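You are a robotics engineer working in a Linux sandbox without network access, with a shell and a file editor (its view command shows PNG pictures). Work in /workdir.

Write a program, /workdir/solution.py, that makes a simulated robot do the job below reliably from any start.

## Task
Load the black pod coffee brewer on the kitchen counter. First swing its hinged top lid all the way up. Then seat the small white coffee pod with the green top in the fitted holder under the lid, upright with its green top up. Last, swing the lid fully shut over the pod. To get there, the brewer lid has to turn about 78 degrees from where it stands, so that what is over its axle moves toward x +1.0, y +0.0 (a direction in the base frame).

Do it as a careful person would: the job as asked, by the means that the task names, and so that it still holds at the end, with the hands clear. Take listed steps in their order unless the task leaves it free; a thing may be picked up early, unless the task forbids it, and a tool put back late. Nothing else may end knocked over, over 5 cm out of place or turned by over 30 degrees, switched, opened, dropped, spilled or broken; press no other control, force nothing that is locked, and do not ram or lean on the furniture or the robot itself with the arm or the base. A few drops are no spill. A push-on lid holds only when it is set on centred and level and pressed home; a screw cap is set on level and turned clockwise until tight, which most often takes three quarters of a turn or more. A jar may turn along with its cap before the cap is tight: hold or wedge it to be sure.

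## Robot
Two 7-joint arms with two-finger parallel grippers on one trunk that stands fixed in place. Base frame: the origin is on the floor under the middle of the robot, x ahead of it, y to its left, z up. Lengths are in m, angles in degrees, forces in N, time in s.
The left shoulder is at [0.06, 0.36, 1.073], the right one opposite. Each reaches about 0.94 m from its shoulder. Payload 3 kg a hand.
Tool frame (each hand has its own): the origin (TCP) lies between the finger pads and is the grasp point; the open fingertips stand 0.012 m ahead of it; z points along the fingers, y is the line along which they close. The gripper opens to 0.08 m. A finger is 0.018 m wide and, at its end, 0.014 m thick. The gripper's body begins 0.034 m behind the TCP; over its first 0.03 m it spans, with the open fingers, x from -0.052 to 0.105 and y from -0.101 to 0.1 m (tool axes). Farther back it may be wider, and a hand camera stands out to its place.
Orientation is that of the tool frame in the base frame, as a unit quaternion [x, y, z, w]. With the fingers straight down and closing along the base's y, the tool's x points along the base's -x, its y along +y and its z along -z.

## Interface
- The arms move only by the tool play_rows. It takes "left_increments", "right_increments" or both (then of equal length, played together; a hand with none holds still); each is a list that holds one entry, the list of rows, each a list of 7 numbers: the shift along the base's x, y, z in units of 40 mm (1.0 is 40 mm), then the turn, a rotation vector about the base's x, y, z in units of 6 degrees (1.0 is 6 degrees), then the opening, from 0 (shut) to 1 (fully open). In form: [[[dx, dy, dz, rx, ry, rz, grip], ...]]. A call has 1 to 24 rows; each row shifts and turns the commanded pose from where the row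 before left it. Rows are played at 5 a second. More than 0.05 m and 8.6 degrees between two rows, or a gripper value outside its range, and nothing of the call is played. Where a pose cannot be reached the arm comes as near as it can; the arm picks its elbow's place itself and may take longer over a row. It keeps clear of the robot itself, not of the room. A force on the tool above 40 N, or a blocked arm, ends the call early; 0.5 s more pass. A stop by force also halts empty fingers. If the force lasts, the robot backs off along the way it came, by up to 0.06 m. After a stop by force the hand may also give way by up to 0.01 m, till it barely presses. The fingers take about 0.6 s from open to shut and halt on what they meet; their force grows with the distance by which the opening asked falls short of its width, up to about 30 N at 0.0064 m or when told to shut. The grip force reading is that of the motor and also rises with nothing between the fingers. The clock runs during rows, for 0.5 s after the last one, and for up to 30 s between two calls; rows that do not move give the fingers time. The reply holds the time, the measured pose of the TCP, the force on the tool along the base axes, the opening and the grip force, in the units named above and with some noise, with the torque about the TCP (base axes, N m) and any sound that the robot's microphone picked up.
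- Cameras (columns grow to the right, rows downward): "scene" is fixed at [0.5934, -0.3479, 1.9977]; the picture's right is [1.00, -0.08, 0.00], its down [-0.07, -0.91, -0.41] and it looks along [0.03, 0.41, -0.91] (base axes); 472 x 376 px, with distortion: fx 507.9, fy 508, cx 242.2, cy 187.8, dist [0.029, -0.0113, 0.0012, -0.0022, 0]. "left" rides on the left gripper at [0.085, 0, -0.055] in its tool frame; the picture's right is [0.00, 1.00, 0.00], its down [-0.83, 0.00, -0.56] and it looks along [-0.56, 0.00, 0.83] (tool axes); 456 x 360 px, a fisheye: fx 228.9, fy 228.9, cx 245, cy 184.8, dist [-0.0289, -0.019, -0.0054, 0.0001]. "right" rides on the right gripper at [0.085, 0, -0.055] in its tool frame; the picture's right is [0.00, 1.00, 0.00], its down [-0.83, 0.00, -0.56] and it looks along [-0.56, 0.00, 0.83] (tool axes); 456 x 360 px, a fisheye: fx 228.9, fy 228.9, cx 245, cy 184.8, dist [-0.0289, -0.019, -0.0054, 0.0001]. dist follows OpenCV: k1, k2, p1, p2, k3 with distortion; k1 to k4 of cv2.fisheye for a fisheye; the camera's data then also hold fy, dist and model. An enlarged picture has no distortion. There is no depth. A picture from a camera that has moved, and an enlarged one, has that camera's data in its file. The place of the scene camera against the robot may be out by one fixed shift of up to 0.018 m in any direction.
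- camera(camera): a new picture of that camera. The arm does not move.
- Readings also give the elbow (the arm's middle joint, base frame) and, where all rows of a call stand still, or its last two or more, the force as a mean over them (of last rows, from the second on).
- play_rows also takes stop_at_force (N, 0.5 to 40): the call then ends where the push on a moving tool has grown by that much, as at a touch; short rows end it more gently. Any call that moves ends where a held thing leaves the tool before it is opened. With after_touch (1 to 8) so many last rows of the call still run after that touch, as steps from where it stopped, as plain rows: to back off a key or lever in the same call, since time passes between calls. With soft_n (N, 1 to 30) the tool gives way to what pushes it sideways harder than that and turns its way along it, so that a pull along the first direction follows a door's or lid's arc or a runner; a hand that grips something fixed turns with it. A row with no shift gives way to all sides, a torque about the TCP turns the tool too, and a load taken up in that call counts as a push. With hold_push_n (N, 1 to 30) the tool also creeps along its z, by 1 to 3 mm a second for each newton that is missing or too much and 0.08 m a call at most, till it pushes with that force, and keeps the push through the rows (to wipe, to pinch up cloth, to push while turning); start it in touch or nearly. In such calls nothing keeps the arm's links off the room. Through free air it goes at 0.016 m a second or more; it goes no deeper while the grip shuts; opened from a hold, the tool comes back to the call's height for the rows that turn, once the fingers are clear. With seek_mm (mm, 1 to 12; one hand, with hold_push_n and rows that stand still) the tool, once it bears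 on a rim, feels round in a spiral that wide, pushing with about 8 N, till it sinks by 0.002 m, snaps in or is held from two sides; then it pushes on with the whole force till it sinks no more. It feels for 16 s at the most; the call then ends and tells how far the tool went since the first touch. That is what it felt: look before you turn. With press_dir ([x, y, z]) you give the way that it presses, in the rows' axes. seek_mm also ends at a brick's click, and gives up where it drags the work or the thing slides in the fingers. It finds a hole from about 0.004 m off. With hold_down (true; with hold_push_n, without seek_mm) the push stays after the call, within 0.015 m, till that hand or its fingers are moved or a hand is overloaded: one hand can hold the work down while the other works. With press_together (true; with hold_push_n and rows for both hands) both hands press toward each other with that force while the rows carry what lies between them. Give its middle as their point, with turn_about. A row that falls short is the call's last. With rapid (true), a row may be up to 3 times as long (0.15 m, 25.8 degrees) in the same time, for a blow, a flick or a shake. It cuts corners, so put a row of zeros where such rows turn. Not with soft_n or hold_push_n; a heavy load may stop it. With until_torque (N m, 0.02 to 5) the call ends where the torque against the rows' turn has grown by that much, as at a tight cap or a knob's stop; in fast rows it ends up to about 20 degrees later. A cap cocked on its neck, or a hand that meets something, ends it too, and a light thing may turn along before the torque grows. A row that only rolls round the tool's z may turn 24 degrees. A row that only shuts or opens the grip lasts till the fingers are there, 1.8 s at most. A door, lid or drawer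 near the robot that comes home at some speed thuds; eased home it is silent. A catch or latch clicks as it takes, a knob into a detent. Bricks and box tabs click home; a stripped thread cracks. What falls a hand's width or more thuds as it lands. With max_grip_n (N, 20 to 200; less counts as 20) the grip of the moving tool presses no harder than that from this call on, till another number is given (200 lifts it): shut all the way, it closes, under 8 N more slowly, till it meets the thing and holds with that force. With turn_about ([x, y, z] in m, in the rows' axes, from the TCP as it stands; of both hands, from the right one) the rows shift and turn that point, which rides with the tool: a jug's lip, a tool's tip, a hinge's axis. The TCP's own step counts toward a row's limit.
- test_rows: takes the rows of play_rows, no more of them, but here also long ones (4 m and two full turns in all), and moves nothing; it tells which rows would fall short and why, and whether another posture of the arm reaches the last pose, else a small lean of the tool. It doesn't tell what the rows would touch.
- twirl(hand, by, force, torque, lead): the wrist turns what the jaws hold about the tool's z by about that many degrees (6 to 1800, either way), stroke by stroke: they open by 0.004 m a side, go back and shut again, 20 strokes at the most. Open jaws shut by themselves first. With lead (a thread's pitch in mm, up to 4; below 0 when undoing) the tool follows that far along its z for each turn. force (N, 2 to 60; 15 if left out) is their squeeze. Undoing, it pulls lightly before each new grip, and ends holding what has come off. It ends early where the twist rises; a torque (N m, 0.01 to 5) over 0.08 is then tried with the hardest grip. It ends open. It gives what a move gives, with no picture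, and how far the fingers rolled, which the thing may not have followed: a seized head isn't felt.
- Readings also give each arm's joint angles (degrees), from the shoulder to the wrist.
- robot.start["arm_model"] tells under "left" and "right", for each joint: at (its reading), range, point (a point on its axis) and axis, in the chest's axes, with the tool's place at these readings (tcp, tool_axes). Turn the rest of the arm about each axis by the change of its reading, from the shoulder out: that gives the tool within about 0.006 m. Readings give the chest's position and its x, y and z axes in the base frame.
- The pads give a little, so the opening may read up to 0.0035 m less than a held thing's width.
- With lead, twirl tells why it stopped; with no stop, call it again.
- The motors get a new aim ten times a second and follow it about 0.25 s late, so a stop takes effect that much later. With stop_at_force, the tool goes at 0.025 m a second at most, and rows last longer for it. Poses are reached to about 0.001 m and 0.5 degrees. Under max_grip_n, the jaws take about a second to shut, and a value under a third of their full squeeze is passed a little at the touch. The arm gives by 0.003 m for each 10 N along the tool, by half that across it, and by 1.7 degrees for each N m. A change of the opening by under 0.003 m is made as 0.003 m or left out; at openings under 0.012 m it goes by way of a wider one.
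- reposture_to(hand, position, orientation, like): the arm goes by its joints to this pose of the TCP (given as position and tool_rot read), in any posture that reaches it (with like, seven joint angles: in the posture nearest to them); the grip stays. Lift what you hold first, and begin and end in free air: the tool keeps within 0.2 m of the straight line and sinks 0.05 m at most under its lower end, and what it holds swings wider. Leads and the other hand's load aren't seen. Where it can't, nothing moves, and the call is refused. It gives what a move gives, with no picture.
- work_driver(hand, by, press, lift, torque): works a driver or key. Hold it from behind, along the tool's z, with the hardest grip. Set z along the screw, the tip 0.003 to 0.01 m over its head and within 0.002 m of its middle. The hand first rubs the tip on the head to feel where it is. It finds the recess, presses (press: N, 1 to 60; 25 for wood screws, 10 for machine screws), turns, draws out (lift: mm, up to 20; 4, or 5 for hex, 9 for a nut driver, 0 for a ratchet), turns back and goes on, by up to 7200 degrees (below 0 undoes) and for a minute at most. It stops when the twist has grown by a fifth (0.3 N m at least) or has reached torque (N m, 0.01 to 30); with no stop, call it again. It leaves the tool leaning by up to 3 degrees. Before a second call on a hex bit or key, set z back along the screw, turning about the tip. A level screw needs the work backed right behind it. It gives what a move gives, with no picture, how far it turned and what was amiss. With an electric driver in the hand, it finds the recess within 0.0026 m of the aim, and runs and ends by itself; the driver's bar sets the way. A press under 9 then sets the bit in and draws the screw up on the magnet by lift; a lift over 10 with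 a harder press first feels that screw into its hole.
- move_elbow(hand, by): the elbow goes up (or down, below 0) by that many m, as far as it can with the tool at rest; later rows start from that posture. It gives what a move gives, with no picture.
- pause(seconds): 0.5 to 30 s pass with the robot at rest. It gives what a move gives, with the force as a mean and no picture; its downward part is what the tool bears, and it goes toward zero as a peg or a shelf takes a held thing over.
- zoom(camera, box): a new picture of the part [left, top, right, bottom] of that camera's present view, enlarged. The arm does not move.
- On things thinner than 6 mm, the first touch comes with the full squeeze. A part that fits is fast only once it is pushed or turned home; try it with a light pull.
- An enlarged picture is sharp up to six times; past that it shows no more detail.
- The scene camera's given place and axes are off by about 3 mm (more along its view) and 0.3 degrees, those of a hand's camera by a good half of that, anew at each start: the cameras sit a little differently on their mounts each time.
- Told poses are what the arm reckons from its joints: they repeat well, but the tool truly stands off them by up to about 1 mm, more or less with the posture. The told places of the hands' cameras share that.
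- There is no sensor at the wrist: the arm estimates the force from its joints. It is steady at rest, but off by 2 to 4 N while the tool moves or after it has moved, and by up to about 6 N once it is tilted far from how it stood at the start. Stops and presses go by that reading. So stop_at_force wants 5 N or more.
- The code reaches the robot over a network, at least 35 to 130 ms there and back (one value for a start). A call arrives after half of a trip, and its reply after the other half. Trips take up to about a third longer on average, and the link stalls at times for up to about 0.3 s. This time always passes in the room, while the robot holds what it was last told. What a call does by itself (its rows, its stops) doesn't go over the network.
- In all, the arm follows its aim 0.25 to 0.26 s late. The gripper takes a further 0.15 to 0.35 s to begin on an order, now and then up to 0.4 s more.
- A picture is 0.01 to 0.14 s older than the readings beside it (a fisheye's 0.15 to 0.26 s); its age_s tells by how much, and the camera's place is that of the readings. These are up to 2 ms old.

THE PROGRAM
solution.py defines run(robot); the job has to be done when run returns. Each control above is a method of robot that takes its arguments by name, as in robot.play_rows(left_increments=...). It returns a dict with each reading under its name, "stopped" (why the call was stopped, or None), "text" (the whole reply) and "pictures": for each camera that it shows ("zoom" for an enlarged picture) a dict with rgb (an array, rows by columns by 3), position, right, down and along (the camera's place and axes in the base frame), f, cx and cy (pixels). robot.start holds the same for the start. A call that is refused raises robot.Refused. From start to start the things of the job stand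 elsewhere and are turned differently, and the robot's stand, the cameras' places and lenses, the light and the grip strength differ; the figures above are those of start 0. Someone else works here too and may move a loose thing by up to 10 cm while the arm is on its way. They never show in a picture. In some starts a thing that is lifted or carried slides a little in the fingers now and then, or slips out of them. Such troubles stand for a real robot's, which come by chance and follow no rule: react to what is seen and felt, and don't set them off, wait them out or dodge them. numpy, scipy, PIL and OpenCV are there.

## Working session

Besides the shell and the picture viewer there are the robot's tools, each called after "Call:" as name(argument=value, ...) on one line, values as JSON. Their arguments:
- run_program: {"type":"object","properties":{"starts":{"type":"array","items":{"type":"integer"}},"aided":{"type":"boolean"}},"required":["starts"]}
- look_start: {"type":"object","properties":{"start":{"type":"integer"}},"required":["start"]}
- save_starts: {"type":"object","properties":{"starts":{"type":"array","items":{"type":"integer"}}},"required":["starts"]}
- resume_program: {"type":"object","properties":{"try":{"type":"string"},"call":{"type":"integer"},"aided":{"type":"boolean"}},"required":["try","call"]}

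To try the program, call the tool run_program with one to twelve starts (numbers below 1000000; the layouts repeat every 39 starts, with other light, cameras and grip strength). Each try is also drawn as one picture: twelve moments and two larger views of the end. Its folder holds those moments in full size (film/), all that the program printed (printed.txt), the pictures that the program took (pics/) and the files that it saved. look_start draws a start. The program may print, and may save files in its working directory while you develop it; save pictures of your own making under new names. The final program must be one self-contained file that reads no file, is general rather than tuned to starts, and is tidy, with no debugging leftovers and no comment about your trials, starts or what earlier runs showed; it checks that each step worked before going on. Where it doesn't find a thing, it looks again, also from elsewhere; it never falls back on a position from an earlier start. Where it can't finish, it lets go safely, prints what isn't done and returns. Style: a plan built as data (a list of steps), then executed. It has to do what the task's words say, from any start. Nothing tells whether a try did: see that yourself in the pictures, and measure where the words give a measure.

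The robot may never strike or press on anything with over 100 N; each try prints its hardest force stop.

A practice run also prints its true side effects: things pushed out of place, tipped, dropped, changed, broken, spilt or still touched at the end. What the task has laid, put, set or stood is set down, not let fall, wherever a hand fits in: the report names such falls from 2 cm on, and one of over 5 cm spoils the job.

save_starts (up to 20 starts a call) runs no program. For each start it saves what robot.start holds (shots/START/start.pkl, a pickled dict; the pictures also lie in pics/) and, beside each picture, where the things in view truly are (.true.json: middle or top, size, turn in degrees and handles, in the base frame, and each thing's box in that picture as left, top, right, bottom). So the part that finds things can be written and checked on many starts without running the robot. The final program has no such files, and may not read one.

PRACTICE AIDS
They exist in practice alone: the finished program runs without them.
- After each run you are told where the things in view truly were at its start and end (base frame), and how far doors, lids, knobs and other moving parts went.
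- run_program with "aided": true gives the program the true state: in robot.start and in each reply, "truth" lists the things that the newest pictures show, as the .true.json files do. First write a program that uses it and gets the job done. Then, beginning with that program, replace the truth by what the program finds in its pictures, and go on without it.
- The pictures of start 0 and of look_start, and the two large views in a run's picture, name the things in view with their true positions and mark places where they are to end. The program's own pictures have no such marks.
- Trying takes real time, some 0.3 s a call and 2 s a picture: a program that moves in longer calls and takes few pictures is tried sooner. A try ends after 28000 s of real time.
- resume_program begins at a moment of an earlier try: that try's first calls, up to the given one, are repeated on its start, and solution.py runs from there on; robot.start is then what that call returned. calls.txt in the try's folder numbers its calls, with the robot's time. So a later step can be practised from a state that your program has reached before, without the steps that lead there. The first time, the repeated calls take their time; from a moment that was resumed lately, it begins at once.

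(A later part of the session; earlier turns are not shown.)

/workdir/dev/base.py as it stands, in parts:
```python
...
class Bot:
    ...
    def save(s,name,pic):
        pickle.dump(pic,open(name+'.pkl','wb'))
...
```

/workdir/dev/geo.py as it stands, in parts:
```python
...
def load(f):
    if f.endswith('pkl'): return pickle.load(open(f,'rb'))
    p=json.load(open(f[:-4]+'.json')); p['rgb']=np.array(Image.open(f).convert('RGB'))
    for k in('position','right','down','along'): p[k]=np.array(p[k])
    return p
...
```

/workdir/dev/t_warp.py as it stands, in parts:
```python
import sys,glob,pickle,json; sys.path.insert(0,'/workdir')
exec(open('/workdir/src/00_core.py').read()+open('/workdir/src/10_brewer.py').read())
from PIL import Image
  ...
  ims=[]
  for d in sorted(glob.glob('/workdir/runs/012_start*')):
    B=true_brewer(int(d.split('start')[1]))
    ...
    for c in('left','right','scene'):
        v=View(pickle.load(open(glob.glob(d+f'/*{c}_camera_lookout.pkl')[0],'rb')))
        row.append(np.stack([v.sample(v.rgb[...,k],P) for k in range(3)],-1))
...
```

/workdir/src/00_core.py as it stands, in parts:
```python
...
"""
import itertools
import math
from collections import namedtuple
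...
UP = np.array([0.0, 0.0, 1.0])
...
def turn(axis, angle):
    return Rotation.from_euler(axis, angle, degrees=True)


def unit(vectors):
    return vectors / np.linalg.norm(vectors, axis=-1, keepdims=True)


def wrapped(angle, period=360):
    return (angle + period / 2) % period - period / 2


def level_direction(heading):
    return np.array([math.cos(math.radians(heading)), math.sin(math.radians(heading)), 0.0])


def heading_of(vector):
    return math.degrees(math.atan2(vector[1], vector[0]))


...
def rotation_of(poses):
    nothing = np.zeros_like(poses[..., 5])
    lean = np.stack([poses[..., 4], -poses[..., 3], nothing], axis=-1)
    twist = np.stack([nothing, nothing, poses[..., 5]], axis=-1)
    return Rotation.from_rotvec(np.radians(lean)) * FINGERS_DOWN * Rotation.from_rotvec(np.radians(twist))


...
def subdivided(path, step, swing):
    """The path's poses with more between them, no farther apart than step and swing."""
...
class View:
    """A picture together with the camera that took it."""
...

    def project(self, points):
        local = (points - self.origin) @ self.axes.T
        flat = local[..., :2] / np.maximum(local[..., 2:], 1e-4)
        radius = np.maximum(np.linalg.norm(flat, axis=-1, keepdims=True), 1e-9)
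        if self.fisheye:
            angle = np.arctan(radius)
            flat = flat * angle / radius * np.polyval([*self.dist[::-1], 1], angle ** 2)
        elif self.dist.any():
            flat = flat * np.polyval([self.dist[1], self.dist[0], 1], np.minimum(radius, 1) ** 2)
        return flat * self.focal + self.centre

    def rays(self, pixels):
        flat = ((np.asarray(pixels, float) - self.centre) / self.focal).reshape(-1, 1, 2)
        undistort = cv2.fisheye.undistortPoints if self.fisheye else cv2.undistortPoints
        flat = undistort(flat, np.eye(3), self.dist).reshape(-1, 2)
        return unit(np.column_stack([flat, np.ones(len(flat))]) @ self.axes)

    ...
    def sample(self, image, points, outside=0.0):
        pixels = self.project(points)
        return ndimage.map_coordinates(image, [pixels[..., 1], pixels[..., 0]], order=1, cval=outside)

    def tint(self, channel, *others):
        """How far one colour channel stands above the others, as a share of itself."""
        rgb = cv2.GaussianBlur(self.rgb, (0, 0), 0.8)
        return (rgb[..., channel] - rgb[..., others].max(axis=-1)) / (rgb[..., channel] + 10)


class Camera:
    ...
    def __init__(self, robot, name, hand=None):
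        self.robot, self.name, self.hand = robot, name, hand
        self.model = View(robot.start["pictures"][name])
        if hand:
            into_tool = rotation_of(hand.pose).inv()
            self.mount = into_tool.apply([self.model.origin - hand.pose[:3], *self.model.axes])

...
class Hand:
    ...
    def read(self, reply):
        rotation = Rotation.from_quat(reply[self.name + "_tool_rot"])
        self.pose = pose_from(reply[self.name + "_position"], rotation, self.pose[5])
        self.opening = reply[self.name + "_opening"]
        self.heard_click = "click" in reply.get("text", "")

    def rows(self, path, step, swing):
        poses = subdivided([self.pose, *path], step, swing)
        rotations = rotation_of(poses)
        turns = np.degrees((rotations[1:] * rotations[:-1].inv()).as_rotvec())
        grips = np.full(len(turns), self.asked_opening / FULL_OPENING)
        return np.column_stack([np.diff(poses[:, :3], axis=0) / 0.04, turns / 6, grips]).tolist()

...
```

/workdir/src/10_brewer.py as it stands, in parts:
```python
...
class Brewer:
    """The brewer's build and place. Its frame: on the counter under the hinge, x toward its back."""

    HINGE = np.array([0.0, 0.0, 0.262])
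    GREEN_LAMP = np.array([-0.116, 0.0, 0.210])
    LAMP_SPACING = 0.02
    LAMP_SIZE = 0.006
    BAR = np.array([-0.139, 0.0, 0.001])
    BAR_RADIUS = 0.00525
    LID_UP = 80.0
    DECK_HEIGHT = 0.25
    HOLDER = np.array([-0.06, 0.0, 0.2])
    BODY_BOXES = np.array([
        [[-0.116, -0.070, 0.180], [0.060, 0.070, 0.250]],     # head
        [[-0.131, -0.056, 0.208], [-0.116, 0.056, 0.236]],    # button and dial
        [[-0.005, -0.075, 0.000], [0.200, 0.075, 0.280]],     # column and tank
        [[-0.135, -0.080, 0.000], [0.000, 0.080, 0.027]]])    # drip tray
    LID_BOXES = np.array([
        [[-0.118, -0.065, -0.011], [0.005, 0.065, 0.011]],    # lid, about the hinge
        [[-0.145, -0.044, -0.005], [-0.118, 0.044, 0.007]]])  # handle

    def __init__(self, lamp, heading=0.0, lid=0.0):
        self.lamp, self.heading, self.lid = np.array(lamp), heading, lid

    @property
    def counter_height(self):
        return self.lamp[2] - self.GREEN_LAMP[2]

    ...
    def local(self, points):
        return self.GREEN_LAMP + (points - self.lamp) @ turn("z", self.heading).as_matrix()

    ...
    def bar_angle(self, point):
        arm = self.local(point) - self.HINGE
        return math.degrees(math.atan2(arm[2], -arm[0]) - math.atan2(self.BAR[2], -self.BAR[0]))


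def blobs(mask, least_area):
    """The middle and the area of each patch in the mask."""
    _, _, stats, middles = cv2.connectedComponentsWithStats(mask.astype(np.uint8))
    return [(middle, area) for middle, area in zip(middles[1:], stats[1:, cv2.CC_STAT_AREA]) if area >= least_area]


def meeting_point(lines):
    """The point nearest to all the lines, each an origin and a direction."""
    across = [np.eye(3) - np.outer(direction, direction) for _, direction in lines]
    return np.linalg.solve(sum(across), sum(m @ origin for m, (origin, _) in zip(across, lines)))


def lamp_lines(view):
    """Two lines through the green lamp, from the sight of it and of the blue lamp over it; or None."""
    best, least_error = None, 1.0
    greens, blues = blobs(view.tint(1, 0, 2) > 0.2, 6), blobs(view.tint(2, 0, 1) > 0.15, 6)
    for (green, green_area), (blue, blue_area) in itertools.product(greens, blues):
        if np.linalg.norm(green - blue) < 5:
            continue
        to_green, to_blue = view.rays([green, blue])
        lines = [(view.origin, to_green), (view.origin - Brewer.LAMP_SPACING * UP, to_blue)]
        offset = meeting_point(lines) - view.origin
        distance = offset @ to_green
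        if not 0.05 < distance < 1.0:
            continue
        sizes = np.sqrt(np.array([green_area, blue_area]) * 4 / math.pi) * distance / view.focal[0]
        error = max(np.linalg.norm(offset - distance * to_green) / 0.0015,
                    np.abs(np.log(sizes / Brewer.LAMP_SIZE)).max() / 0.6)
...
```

View /tmp/w.png

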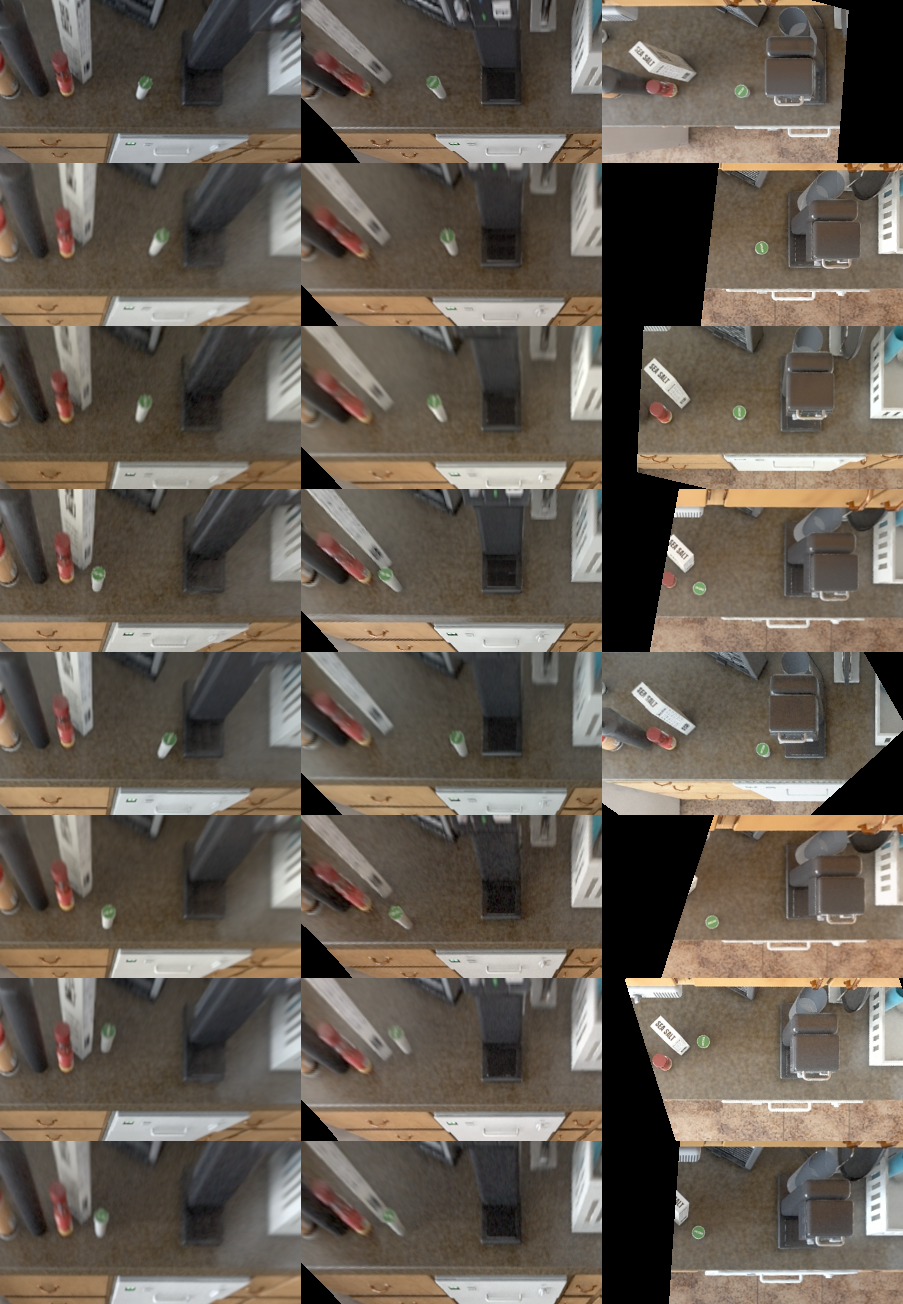

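```bash
cd /workdir; python3 - <<'EOF'
s=open('src/10_brewer.py').read()
s=s.replace('''    DECK_HEIGHT = 0.25
''','''    TRAY_HEIGHT = 0.027
    DECK_HEIGHT = 0.25
''')
s=s.replace('''[0.060, 0.070, 0.250]],     # head''','''[0.060, 0.070, DECK_HEIGHT]],   # head''').replace('''[0.000, 0.080, 0.027]]])    # drip tray''','''[0.000, 0.080, TRAY_HEIGHT]]])  # drip tray''')
s=s.replace('''0.236]],    # button''','''0.236]],        # button''').replace('''0.280]],     # column''','''0.280]],         # column''')
s=s.replace('''        [[-0.118, -0.065, -0.011], [0.005, 0.065, 0.011]],    # lid, about the hinge
        [[-0.145, -0.044, -0.005], [-0.118, 0.044, 0.007]]])  # handle''','''        [[-0.118, -0.065, -0.011], [0.005, 0.065, 0.011]],        # lid, about the hinge
        [[-0.145, -0.044, -0.005], [-0.118, 0.044, 0.007]]])      # handle''')
s=s.replace('''math.atan2(self.BAR[2], -self.BAR[0]))

''','''math.atan2(self.BAR[2], -self.BAR[0]))

    def distance(self, points):
        """How far the points are from the brewer; below zero inside it."""
        body = self.local(points)
        lid = (body - self.HINGE) @ turn("y", self.lid).as_matrix()
        return np.minimum(box_distance(body, self.BODY_BOXES), box_distance(lid, self.LID_BOXES))

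    def hides(self, point, eye):
        return self.distance(np.linspace(eye, point, 200)).min() < 0

    def resting_places(self, eye, ray, above):
        """Points of the ray that lie this far above the deck, the tray or the counter, with that height."""
        for level, box in ((self.DECK_HEIGHT, 0), (self.TRAY_HEIGHT, 3), (0.0, None)):
            height = self.counter_height + level
            point = eye + ray * (height + above - eye[2]) / min(ray[2], -1e-3)
            supported = box is None or box_distance(self.local(point - above * UP), self.BODY_BOXES[[box]]) < 0.005
            if supported and not self.hides(point, eye):
                yield point, height


def box_distance(points, boxes):
    nearest = np.inf
    for low, high in boxes:
        beyond = np.maximum(low - points, points - high)
        outside = np.linalg.norm(np.maximum(beyond, 0), axis=-1)
        nearest = np.minimum(nearest, outside + np.minimum(beyond.max(axis=-1), 0))
    return nearest

''')
open('src/10_brewer.py','w').write(s)
EOF
cat > src/20_pod.py <<'EOF'
# ---------------------------------------------------------------- the pod

UPRIGHT, LYING, INVERTED = 0, 90, 180


class Pod:
    """The pod's shape and place. Pitch tips its foot toward the heading; it grips best in line with that."""

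    HEIGHT = 0.044
    GRIP_WIDTH = 0.03
    ROUND = np.array([level_direction(angle) for angle in range(0, 360, 20)])
    CUP = np.vstack([0.016 * ROUND - 0.022 * UP, 0.018 * ROUND - 0.018 * UP, 0.0218 * ROUND + 0.019 * UP])
    RIM = np.vstack([0.0243 * ROUND + 0.019 * UP, 0.0243 * ROUND + 0.022 * UP])
    TOP_RADIUS = 0.023
    TOP = TOP_RADIUS * ROUND + 0.022 * UP

    def __init__(self, centre, pitch, heading, support=-math.inf):
        self.centre, self.pitch, self.heading, self.support = np.array(centre), pitch, heading, support
        self.matrix = Rotation.from_euler("yz", [-pitch, heading], degrees=True).as_matrix()

    @classmethod
    def resting(cls, place, support, pitch, heading):
        height = cls.GRIP_WIDTH if pitch == LYING else cls.HEIGHT
        return cls([place[0], place[1], support + height / 2], pitch, heading, support)

    def at(self, local):
        return self.centre + local @ self.matrix.T

    def mask(self, view, parts, scale=1.0):
        """How much of each pixel these convex parts of the pod cover."""
        canvas = np.zeros(view.rgb.shape[:2], np.uint8)
        for part in parts:
            points = self.at(part * scale)
            points[:, 2] = np.maximum(points[:, 2], self.support - (scale - 1) * self.GRIP_WIDTH / 2)
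            corners = np.clip(view.project(points), -2000, 2000) * 16
            cv2.fillConvexPoly(canvas, cv2.convexHull(corners.astype(np.int32)), 255, cv2.LINE_AA, 4)
        return canvas.astype(np.float32) / 255

    def shows_top(self, view):
        return (view.origin - self.at(self.HEIGHT / 2 * UP)) @ self.matrix[:, 2] > 0


class PodMatcher:
    """Compares drawings of the pod with a close-up picture."""

    def __init__(self, view):
        self.sharp, self.view = view, view.halved()
        pale = self.view.rgb.min(axis=-1)
        green = np.clip((self.view.tint(1, 0, 2) - 0.06) / 0.12, 0, 1)
        self.green = cv2.morphologyEx(green, cv2.MORPH_CLOSE, cv2.getStructuringElement(cv2.MORPH_ELLIPSE, (13, 13)))
        dark, light = np.percentile(pale, [25, 97])
        white = np.clip(0.5 + (pale - 0.62 * dark - 0.38 * light) / (0.25 * (light - dark) + 1), 0, 1)
        self.white = np.minimum(white * (light > 1.7 * dark), 1 - self.green).astype(np.float32)

    def score(self, pod):
        """1 for a perfect likeness, about 0 for none."""
        whole = pod.mask(self.view, [Pod.CUP, Pod.RIM])
        halo = pod.mask(self.view, [Pod.CUP, Pod.RIM], 1.3) - whole
        top = pod.mask(self.view, [Pod.TOP] if pod.shows_top(self.view) else [])
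        alike = np.vdot(whole - top, self.white - self.green) + np.vdot(top, self.green)
        spilt = np.vdot(halo, 0.6 * self.white + self.green)
        return float((alike - spilt) / max(whole.sum(), 400))

    def fit(self, build, steps, rounds=70):
        """The best of the pods build(*changes), with its score; steps are the first changes to try."""
        corners = np.vstack([np.zeros(len(steps)), np.diag(steps)])
        best = optimize.minimize(lambda changes: -self.score(build(*changes)), corners[0], method="Nelder-Mead",
                                 options={"initial_simplex": corners, "maxfev": rounds})
        return -best.fun, build(*best.x)

    def refit(self, pod, rounds=70):
        def moved(dx, dy, swing=0.0):
            return Pod(pod.centre + [dx, dy, 0], pod.pitch, pod.heading + swing, pod.support)
        return self.fit(moved, [0.008, 0.008, 20] if pod.pitch == LYING else [0.008, 0.008], rounds)

    def resting_pod(self, place, support):
        """The pod that best explains the picture near this place, standing or lying, with its score."""
        attitudes = [(UPRIGHT, 0), (INVERTED, 0)] + [(LYING, heading) for heading in range(0, 360, 45)]
        rough = [self.refit(Pod.resting(place, support, *attitude), 35) for attitude in attitudes]
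        rough.sort(key=lambda found: -found[0])
        score, pod = max((self.refit(pod) for _, pod in rough[:3]), key=lambda found: found[0])
        if pod.pitch == UPRIGHT:
            pod = Pod(pod.centre, UPRIGHT, self.lettering_heading(pod), support)
        return score, pod

    def lettering_heading(self, pod):
        """The direction of the print on the top, which runs along the sides that the fingers hold best."""
        spots = np.mgrid[-0.019:0.019:60j, -0.019:0.019:60j].reshape(2, -1).T
        spots = spots[np.linalg.norm(spots, axis=1) < 0.019]
        points = pod.centre + np.column_stack([spots, np.full(len(spots), Pod.HEIGHT / 2)])
        pale = self.sharp.sample(self.sharp.rgb.min(axis=-1), points)
        letters = spots[pale >= np.percentile(pale, 90)]
        return heading_of(np.linalg.eigh(np.cov(letters.T))[1][:, 1])


def counter_colour(view, brewer):
    beside = np.mgrid[-0.13:0.05:10j, -0.4:0.4:40j, 0:0:1j].reshape(3, -1).T
    points = brewer.at(beside[np.abs(beside[:, 1]) > 0.1])
    return np.array([np.nanmedian(view.sample(view.rgb[..., c], points, np.nan)) for c in range(3)])


def pod_hints(view, brewer):
    """Places, each with its support's height, where a green or white patch has the pod's size. Green first."""
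    green = view.tint(1, 0, 2) > 0.15
    white = view.rgb.min(axis=-1) > 2.2 * counter_colour(view, brewer).min()
    hints = []
    for mask, above, least in ((green, 0.035, 0.1), (white | green, 0.02, 0.45)):
        for middle, area in sorted(blobs(mask, 8), key=lambda blob: -blob[1]):
            for place, support in brewer.resting_places(view.origin, view.rays(middle)[0], above):
                size = area / (Pod.HEIGHT * view.focal[0] / np.linalg.norm(place - view.origin)) ** 2
                x, y, _ = brewer.local(place)
                known = any(np.linalg.norm(place - other) < 0.04 for other, _ in hints)
                if least < size < 2.2 and -0.3 < x < 0.35 and abs(y) < 0.9 and not known:
                    hints.append((place, support))
    return hints


EOF
python3 - <<'EOF'
s=open('/workdir/src/00_core.py').read()
s=s.replace('''    def project(self, points):''','''    def halved(self):
        half = copy.copy(self)
        half.rgb = cv2.resize(self.rgb, None, fx=0.5, fy=0.5, interpolation=cv2.INTER_AREA)
        half.focal, half.centre = self.focal / 2, (self.centre - 0.5) / 2
        return half

    def project(self, points):''').replace('import itertools\n','import copy\nimport itertools\n')
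open('/workdir/src/00_core.py','w').write(s)
EOF
cat > dev/lib.py <<'EOF'
import sys,glob,pickle,json,time,os
for _f in sorted(glob.glob('/workdir/src/*.py')): exec(compile(open(_f).read(),_f,'exec'))
from PIL import Image
np.set_printoptions(precision=3,suppress=True,linewidth=200)
def things(start): return json.load(open(glob.glob(f'/workdir/shots/{start%39}/pics/*scene.true.json')[0]))['things']
def all_things(start):
    out={}
    for f in glob.glob(f'/workdir/shots/{start%39}/pics/*.true.json'):
        for t in json.load(open(f))['things']: out[t['name']]=t
    return out
def true_brewer(start):
    V=np.array(all_things(start)['brewer lid']['pivot']); return Brewer(V+Brewer.GREEN_LAMP-Brewer.HINGE)
def true_pod(start):
    t=all_things(start)['decaf coffee pod']; return Pod(t['centre'],0,t['yaw'],0.91)
def pk(f): return pickle.load(open(f,'rb'))
def overlay(m,pod):
    v=m.view; im=v.rgb.copy(); w=pod.mask(v,[Pod.CUP,Pod.RIM])>0.5; t=pod.mask(v,[Pod.TOP] if pod.shows_top(v) else [])>0.5
    cls=np.stack([m.white,np.maximum(m.white,m.green),m.white],-1)*255
    for a in(im,cls):
        a[w^ndimage.binary_erosion(w)]=(255,0,0); a[t^ndimage.binary_erosion(t)]=(0,0,255)
    return np.hstack([im,cls]).astype(np.uint8)
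def sheet(ims,n,out):
    h=max(i.shape[0] for i in ims); w=max(i.shape[1] for i in ims); W=np.zeros((h*((len(ims)+n-1)//n),w*n,3),np.uint8)
    for k,i in enumerate(ims): W[h*(k//n):h*(k//n)+i.shape[0],w*(k%n):w*(k%n)+i.shape[1]]=i
    Image.fromarray(W).save(out)
EOF
cat > dev/t_hint.py <<'EOF'
exec(open('/workdir/dev/lib.py').read())
def rep(v,B,P):
    H=pod_hints(v,B); d=[np.linalg.norm((h[0]-P.centre)[:2]) for h in H]
    return f"{len(H)}:{int(np.argmin(d)) if d and min(d)<0.04 else '-'}({min(d)*1000 if d else 0:.0f})"
for d in sorted(glob.glob('/workdir/runs/012_start*')):
    s=int(d.split('start')[1]); B=true_brewer(s); P=true_pod(s)
    print(s,[rep(View(pk(glob.glob(d+f'/*{c}_camera_lookout.pkl')[0])),B,P) for c in('left','right','scene')])
for s in range(39):
    S=pk(f'/workdir/shots/{s}/start.pkl'); B=true_brewer(s); P=true_pod(s)
    print(s,*[rep(View(S['pictures'][c]),B,P) for c in('left','right','scene')],end=' | ')
print()
ims=[]
for s in(16,23,33):
    p=pk(f'/workdir/runs/010_start{s}/prez.pkl'); P=true_pod(s); m=PodMatcher(View(p)); t=time.time(); sc,q=m.resting_pod(P.centre+[0.01,-0.008,0],0.91)
    print(s,round(sc,2),q.pitch,(q.centre-P.centre)*1000,wrapped(q.heading-P.heading,90),time.time()-t); ims.append(overlay(m,q))
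sheet(ims,3,'/tmp/o.png')
EOF
python3 dev/t_hint.py
```

```text
0 ['3:0(7)', '5:0(5)', '4:0(12)']
15 ['3:0(18)', '2:0(16)', '1:0(21)']
18 ['3:0(5)', '4:0(6)', '3:0(9)']
19 ['4:0(13)', '2:0(13)', '3:0(8)']
2 ['3:0(12)', '2:0(10)', '5:0(9)']
20 ['3:0(10)', '5:0(7)', '3:0(13)']
22 ['2:0(19)', '1:0(14)', '1:0(22)']
9 ['3:0(14)', '4:0(18)', '4:0(20)']
0 1:0(5) 6:0(2) 3:0(12) | 1 4:0(1) 3:0(7) 2:0(9) | 2 3:0(10) 5:0(6) 7:0(9) | 3 2:0(12) 3:0(6) 1:0(11) | 4 4:0(7) 4:0(6) 1:0(16) | 5 2:0(7) 7:0(2) 2:0(9) | 6 3:0(11) 4:0(15) 1:0(16) | 7 3:0(9) 6:0(11) 2:0(11) | 8 5:0(7) 4:0(3) 4:0(17) | 9 2:0(14) 4:0(12) 3:0(20) | 10 4:0(6) 4:0(8) 7:0(17) | 11 2:0(3) 2:0(10) 1:0(3) | 12 3:0(12) 4:0(6) 3:0(13) | 13 2:0(11) 3:0(9) 2:0(21) | 14 2:0(15) 3:0(11) 4:0(7) | 15 5:0(13) 2:0(12) 1:0(21) | 16 2:0(8) 4:0(9) 5:0(5) | 17 5:0(7) 5:0(4) 3:0(15) | 18 3:0(2) 4:0(2) 2:0(9) | 19 3:0(13) 4:0(10) 2:0(8) | 20 3:0(9) 2:0(4) 3:0(13) | 21 3:0(6) 3:0(14) 1:0(3) | 22 1:0(14) 6:0(6) 1:0(22) | 23 1:0(8) 1:0(17) 3:0(9) | 24 4:0(5) 5:0(16) 5:0(5) | 25 3:0(6) 4:0(8) 3:0(12) | 26 3:0(16) 4:0(18) 3:0(27) | 27 5:0(8) 3:0(8) 4:0(12) | 28 2:0(10) 2:1(12) 3:0(11) | 29 3:0(11) 3:0(7) 1:0(13) | 30 2:0(9) 3:0(6) 5:0(14) | 31 3:0(5) 2:0(12) 2:0(10) | 32 2:0(10) 4:0(7) 5:0(15) | 33 3:0(5) 2:0(11) 1:0(11) | 34 3:0(7) 4:0(16) 2:0(16) | 35 5:0(4) 4:1(10) 2:0(12) | 36 7:0(4) 6:0(10) 3:0(14) | 37 3:0(10) 4:0(6) 1:0(17) | 38 3:0(19) 6:0(3) 5:0(7) | 
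16 0.71 0 [0.555 1.946 0.   ] -0.13556707096313403 0.18996620178222656
23 0.86 0 [10.365  3.259  0.   ] -1.6371219043698488 0.18002653121948242
33 0.92 0 [1.246 0.815 0.   ] 0.13561968316975026 0.17026066780090332
```

View /tmp/o.png

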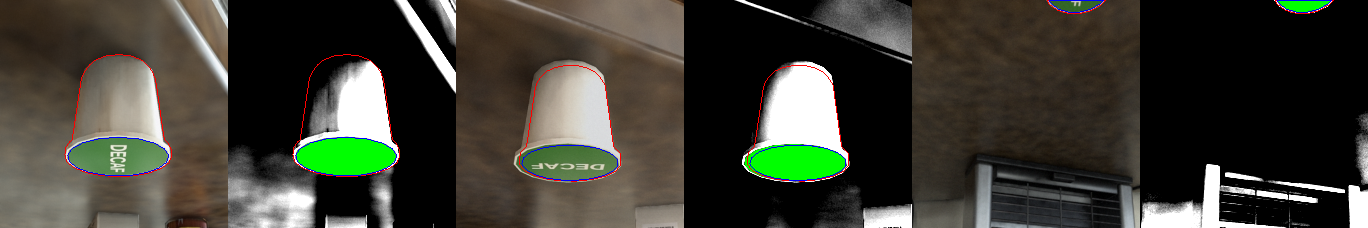

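```bash
cd /workdir; python3 - <<'EOF'
s=open('src/20_pod.py').read()
a=s.index('        pale = self.view.rgb.min(axis=-1)\n'); b=s.index('    def fit(self')
s=s[:a]+'''        green = np.clip((self.view.tint(1, 0, 2) - 0.06) / 0.12, 0, 1)
        self.green = cv2.morphologyEx(green, cv2.MORPH_CLOSE, cv2.getStructuringElement(cv2.MORPH_ELLIPSE, (13, 13)))
        pale = cv2.GaussianBlur(np.log(self.view.rgb.min(axis=-1) + 12), (0, 0), 0.8)
        ground = ndimage.percentile_filter(cv2.resize(pale, (19, 19), interpolation=cv2.INTER_AREA), 35, 11)
        lighter = pale - cv2.resize(ground, pale.shape[::-1])
        self.white = np.minimum(np.clip((lighter - 0.2) / 0.35, 0, 1), 1 - self.green)
        self.edges = np.tanh(np.hypot(*np.gradient(pale)) / 0.12)

    def score(self, pod):
        """About 1 for a perfect likeness, about 0 for none."""
        whole = pod.mask(self.view, [Pod.CUP, Pod.RIM])
        halo = pod.mask(self.view, [Pod.CUP, Pod.RIM], 1.3) - whole
        top = pod.mask(self.view, [Pod.TOP] if pod.shows_top(self.view) else [])
        outline = whole * (1 - whole)
        alike = np.vdot(whole - top, self.white - self.green) + np.vdot(top, 2 * self.green - 1)
        spilt = np.vdot(halo, 0.5 * self.white + self.green)
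        return float(0.65 * (alike - spilt) / max(whole.sum(), 400)
                     + 0.35 * np.vdot(outline, self.edges) / max(outline.sum(), 10))

'''+s[b:]
open('src/20_pod.py','w').write(s)
EOF
cat > src/30_room.py <<'EOF'
# ---------------------------------------------------------------- free space

def box_corners(xs, ys, zs):
    return [[*corner, 0.0] for corner in itertools.product(xs, ys, zs)]


# The hand as balls (x, y, z, radius) in the tool frame: fingers, body, camera and wrist.
HAND_BALLS = np.array(
    [[0, side * y, z, radius] for side in (-1, 1)
     for y, z, radius in ((0.047, 0.002, 0.009), (0.052, -0.015, 0.011), (0.058, -0.03, 0.012))]
    + box_corners([-0.022, 0.022], np.linspace(-0.101, 0.101, 9), [-0.034])
    + box_corners([-0.03, 0.03], np.linspace(-0.101, 0.101, 7), [-0.065, -0.095])
    + box_corners([-0.052, 0.045, 0.065, 0.085, 0.105], [-0.02, 0.02], [-0.035, -0.075])
    + [[0, 0, -0.14, 0.05], [0, 0, -0.185, 0.052], [0, 0, -0.23, 0.056]])
FINGER_BALLS = 6
WRIST_BEHIND_TCP = 0.207
WRIST_OFFSET = 0.088
ARM_LENGTH = 0.71


class Room:
    """The free space over the counter: the brewer is known, all else is carved out of pictures."""

    CELL = 0.01
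    LOW, HIGH = np.array([-0.45, -0.9, 0.0]), np.array([0.3, 0.9, 0.34])
    CUPBOARD_ROOM = np.array([[[0.05, -2.0, 0.32], [1.0, 2.0, 2.0]]])

    def __init__(self, brewer, views, pod=None):
        self.brewer = brewer
        axes = [np.arange(low, high, self.CELL) for low, high in zip(self.LOW, self.HIGH)]
        cells = np.stack(np.meshgrid(*axes, indexing="ij"), axis=-1)
        points = brewer.at(cells)
        free = np.any([view.sample(self.bare_counter(view), points) > 0.5 for view in views], axis=0)
        if pod:
            free |= np.all([view.sample(pod.mask(view, [Pod.CUP, Pod.RIM], 1.5), points) > 0.5 for view in views], axis=0)
        bare_rows = free[:, np.abs(axes[1]) < 0.45, 0].mean(axis=1) > 0.5
        self.edge = axes[0][np.flatnonzero(~bare_rows & (axes[0] < -0.14)).max(initial=0)] + self.CELL
        taken = np.logical_and.accumulate(~free, axis=2)
        taken[axes[0] < self.edge + 0.03] = False
        taken[brewer.distance(points[:, :, 1]) < 0.03] = False
        self.clutter = (ndimage.distance_transform_edt(~taken) - 0.5) * self.CELL

    def bare_counter(self, view):
        shade = np.log((cv2.GaussianBlur(view.rgb, (0, 0), 0.8) + 8) / (counter_colour(view, self.brewer) + 8))
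        light = shade.mean(axis=-1)
        bare = (-0.33 < light) & (light < 0.5) & (np.ptp(shade, axis=-1) < 0.35)
        return ndimage.binary_opening(bare, iterations=2).astype(np.float32)

    def gap(self, points):
        """How far the points are from everything but the counter's top."""
        local = self.brewer.local(points)
        cells = np.moveaxis((local - self.LOW) / self.CELL, -1, 0)
        clutter = ndimage.map_coordinates(self.clutter, cells, order=1, mode="nearest")
        return np.min([clutter, self.brewer.distance(points), box_distance(local, self.CUPBOARD_ROOM)], axis=0)

    def inside_edge(self, points):
        return self.brewer.local(points)[..., 0] - self.edge

    def clear_spots(self):
        """Roomy places on the counter near the brewer to stand the pod on."""
        grid = np.mgrid[0.07:0.16:0.04, -0.4:0.41:0.04, 0.02:0.03:1].reshape(3, -1).T
        spots = self.brewer.at(grid + [self.edge, 0, 0])
        room = np.minimum(self.gap(spots), 0.11)
        return spots[room >= room.max() - 0.015]

    def strain(self, hand, poses):
        """A price for each pose, which rises as the hand nears things or its reach; over 100 is impossible."""
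        matrices = rotation_of(poses).as_matrix()
        fingers = matrices[:, :, 2]
        wrist = poses[:, :3] - WRIST_BEHIND_TCP * fingers
        inward = hand.shoulder - wrist
        along = np.sum(inward * fingers, axis=1)
        across = np.linalg.norm(inward - along[:, None] * fingers, axis=1)
        reach = np.hypot(along, across - WRIST_OFFSET)
        forearm = wrist[:, None] + np.array([[0.09], [0.18]]) * unit(inward + 0.1 * UP)[:, None]
        balls = np.hstack([poses[:, None, :3] + HAND_BALLS[:, :3] @ matrices.transpose(0, 2, 1), forearm])
        radii = np.array([*HAND_BALLS[:, 3], 0.062, 0.062])
        gap = (self.gap(balls) - radii).min(axis=1)
        height = (balls[..., 2] - radii).min(axis=1) - self.brewer.counter_height
        twist = np.abs(poses[:, 5] - hand.easy_twist(poses))
        price = ((np.maximum(0.035 - gap, 0) / 0.025) ** 2 + (np.maximum(0.012 - height, 0) / 0.015) ** 2
                 + (np.maximum(reach - 0.66, 0) / 0.06) ** 2 + (np.maximum(twist - 130, 0) / 30) ** 2)
        return price + 100 * ((gap < 0.002) | (height < 0.003) | (reach > ARM_LENGTH))

    def routes(self, hand, start, goal, laden=False):
        """Ways from one pose to another, the safest first. A carried pod is kept over the counter."""
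        ends = np.array([start[:3], goal[:3]])
        paths = [[goal]]
        near, low, high = ends[:, 0].min(), ends[:, 2].min(), ends[:, 2].max()
        for x, y in itertools.product([*ends[:, 0], near - 0.06, near - 0.13],
                                      [*ends[:, 1], start[1] - 0.07, start[1] + 0.07, ends[:, 1].mean()]):
            for z in ((low + high) / 2, high, high + 0.06):
                paths.append([np.array([x, y, z, *(start[3:] + goal[3:]) / 2]), goal])
            paths.append([np.array([x, y, *start[2:]]), np.array([x, y, *goal[2:]]), goal])
        allowance = self.strain(hand, np.array([start]))[0] // 100 * 100
        priced = []
        for path in paths:
            poses = subdivided([start, *path], 0.02, 10)
            strain = self.strain(hand, poses)
            strain[:4] = np.maximum(strain[:4] - allowance, 0)
            if laden:
                strain += np.clip((0.08 - self.inside_edge(poses[:, :3])) / 0.05, 0, 2)
                strain += 100 * (self.brewer.distance(poses[:, :3] - 0.025 * UP) < 0.03)
            if strain.max() < 100:
                priced.append((np.sum(0.2 + strain), path))
        return [path for _, path in sorted(priced, key=lambda entry: entry[0])]


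EOF
python3 - <<'EOF'
s=open('/workdir/src/00_core.py').read()
s=s.replace('''    def rows(self, path, step, swing):''','''    def easy_twist(self, poses):
        """The twist at the middle of the wrist's range when the tool is at these poses."""
        outward = poses[..., :2] - self.shoulder[:2]
        return 68 * self.side - np.degrees(np.arctan2(outward[..., 1], outward[..., 0]))

    def unwound(self, poses):
        """The same poses, with the twists by which the wrist reaches them."""
        poses, easy = np.array(poses), self.easy_twist(np.asarray(poses))
        poses[..., 5] = easy + wrapped(poses[..., 5] - easy)
        return poses

    def rows(self, path, step, swing):''')
open('/workdir/src/00_core.py','w').write(s)
EOF
cat > dev/t_room.py <<'EOF'
exec(open('/workdir/dev/lib.py').read())
ims=[]
for d in sorted(glob.glob('/workdir/runs/012_start*')):
    s=int(d.split('start')[1]); B=true_brewer(s); P=true_pod(s)
    V=[View(pk(glob.glob(d+f'/*{c}_camera_lookout.pkl')[0])) for c in('left','right')]
    t=time.time(); R=Room(B,V,P); t=time.time()-t
    h=(R.clutter<0).sum(axis=2); im=cv2.applyColorMap(np.clip(h*8,0,255).astype(np.uint8),cv2.COLORMAP_JET)[...,::-1].copy(); im[h==0]=0
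    for q,c in[(P.centre,(255,255,255))]+[(q,(90,90,90)) for q in R.clear_spots()]+[(B.at([0.025,0.49,0]),(255,0,255)),(B.at([-0.06,0.535,0]),(255,0,255)),(B.at([-0.045,0.645,0]),(255,0,255))]:
        i=np.round((B.local(q)-R.LOW)/R.CELL).astype(int); im[i[0],i[1]]=c
    ims.append(cv2.resize(im[::-1,::-1],None,fx=3,fy=3,interpolation=0)); print(s,round(R.edge,3),round(t,2),len(R.clear_spots()))
    if s in(2,19): ims+= [cv2.resize((np.repeat(R.bare_counter(v)[...,None],3,2)*[60,0,0]+v.rgb).clip(0,255).astype(np.uint8)[:225],None,fx=1,fy=1) for v in V]
sheet(ims,2,'/tmp/o.png')
EOF
python3 dev/t_room.py; python3 dev/t_hint.py | tail -3; python3 dev/t_room.py >/dev/null
```

```text
0 -0.23 0.38 10
15 -0.23 0.36 19
18 -0.24 0.38 19
19 -0.23 0.35 20
2 -0.24 0.34 19
20 -0.23 0.36 19
22 -0.23 0.37 19
9 -0.23 0.37 19
16 0.77 0 [0.699 2.198 0.   ] 0.11527848052215717 0.2028656005859375
23 0.87 0 [8.686 1.313 0.   ] -0.9244325884656064 0.21708035469055176
33 0.92 0 [1.256 0.868 0.   ] 0.5115986861490285 0.21250629425048828
```

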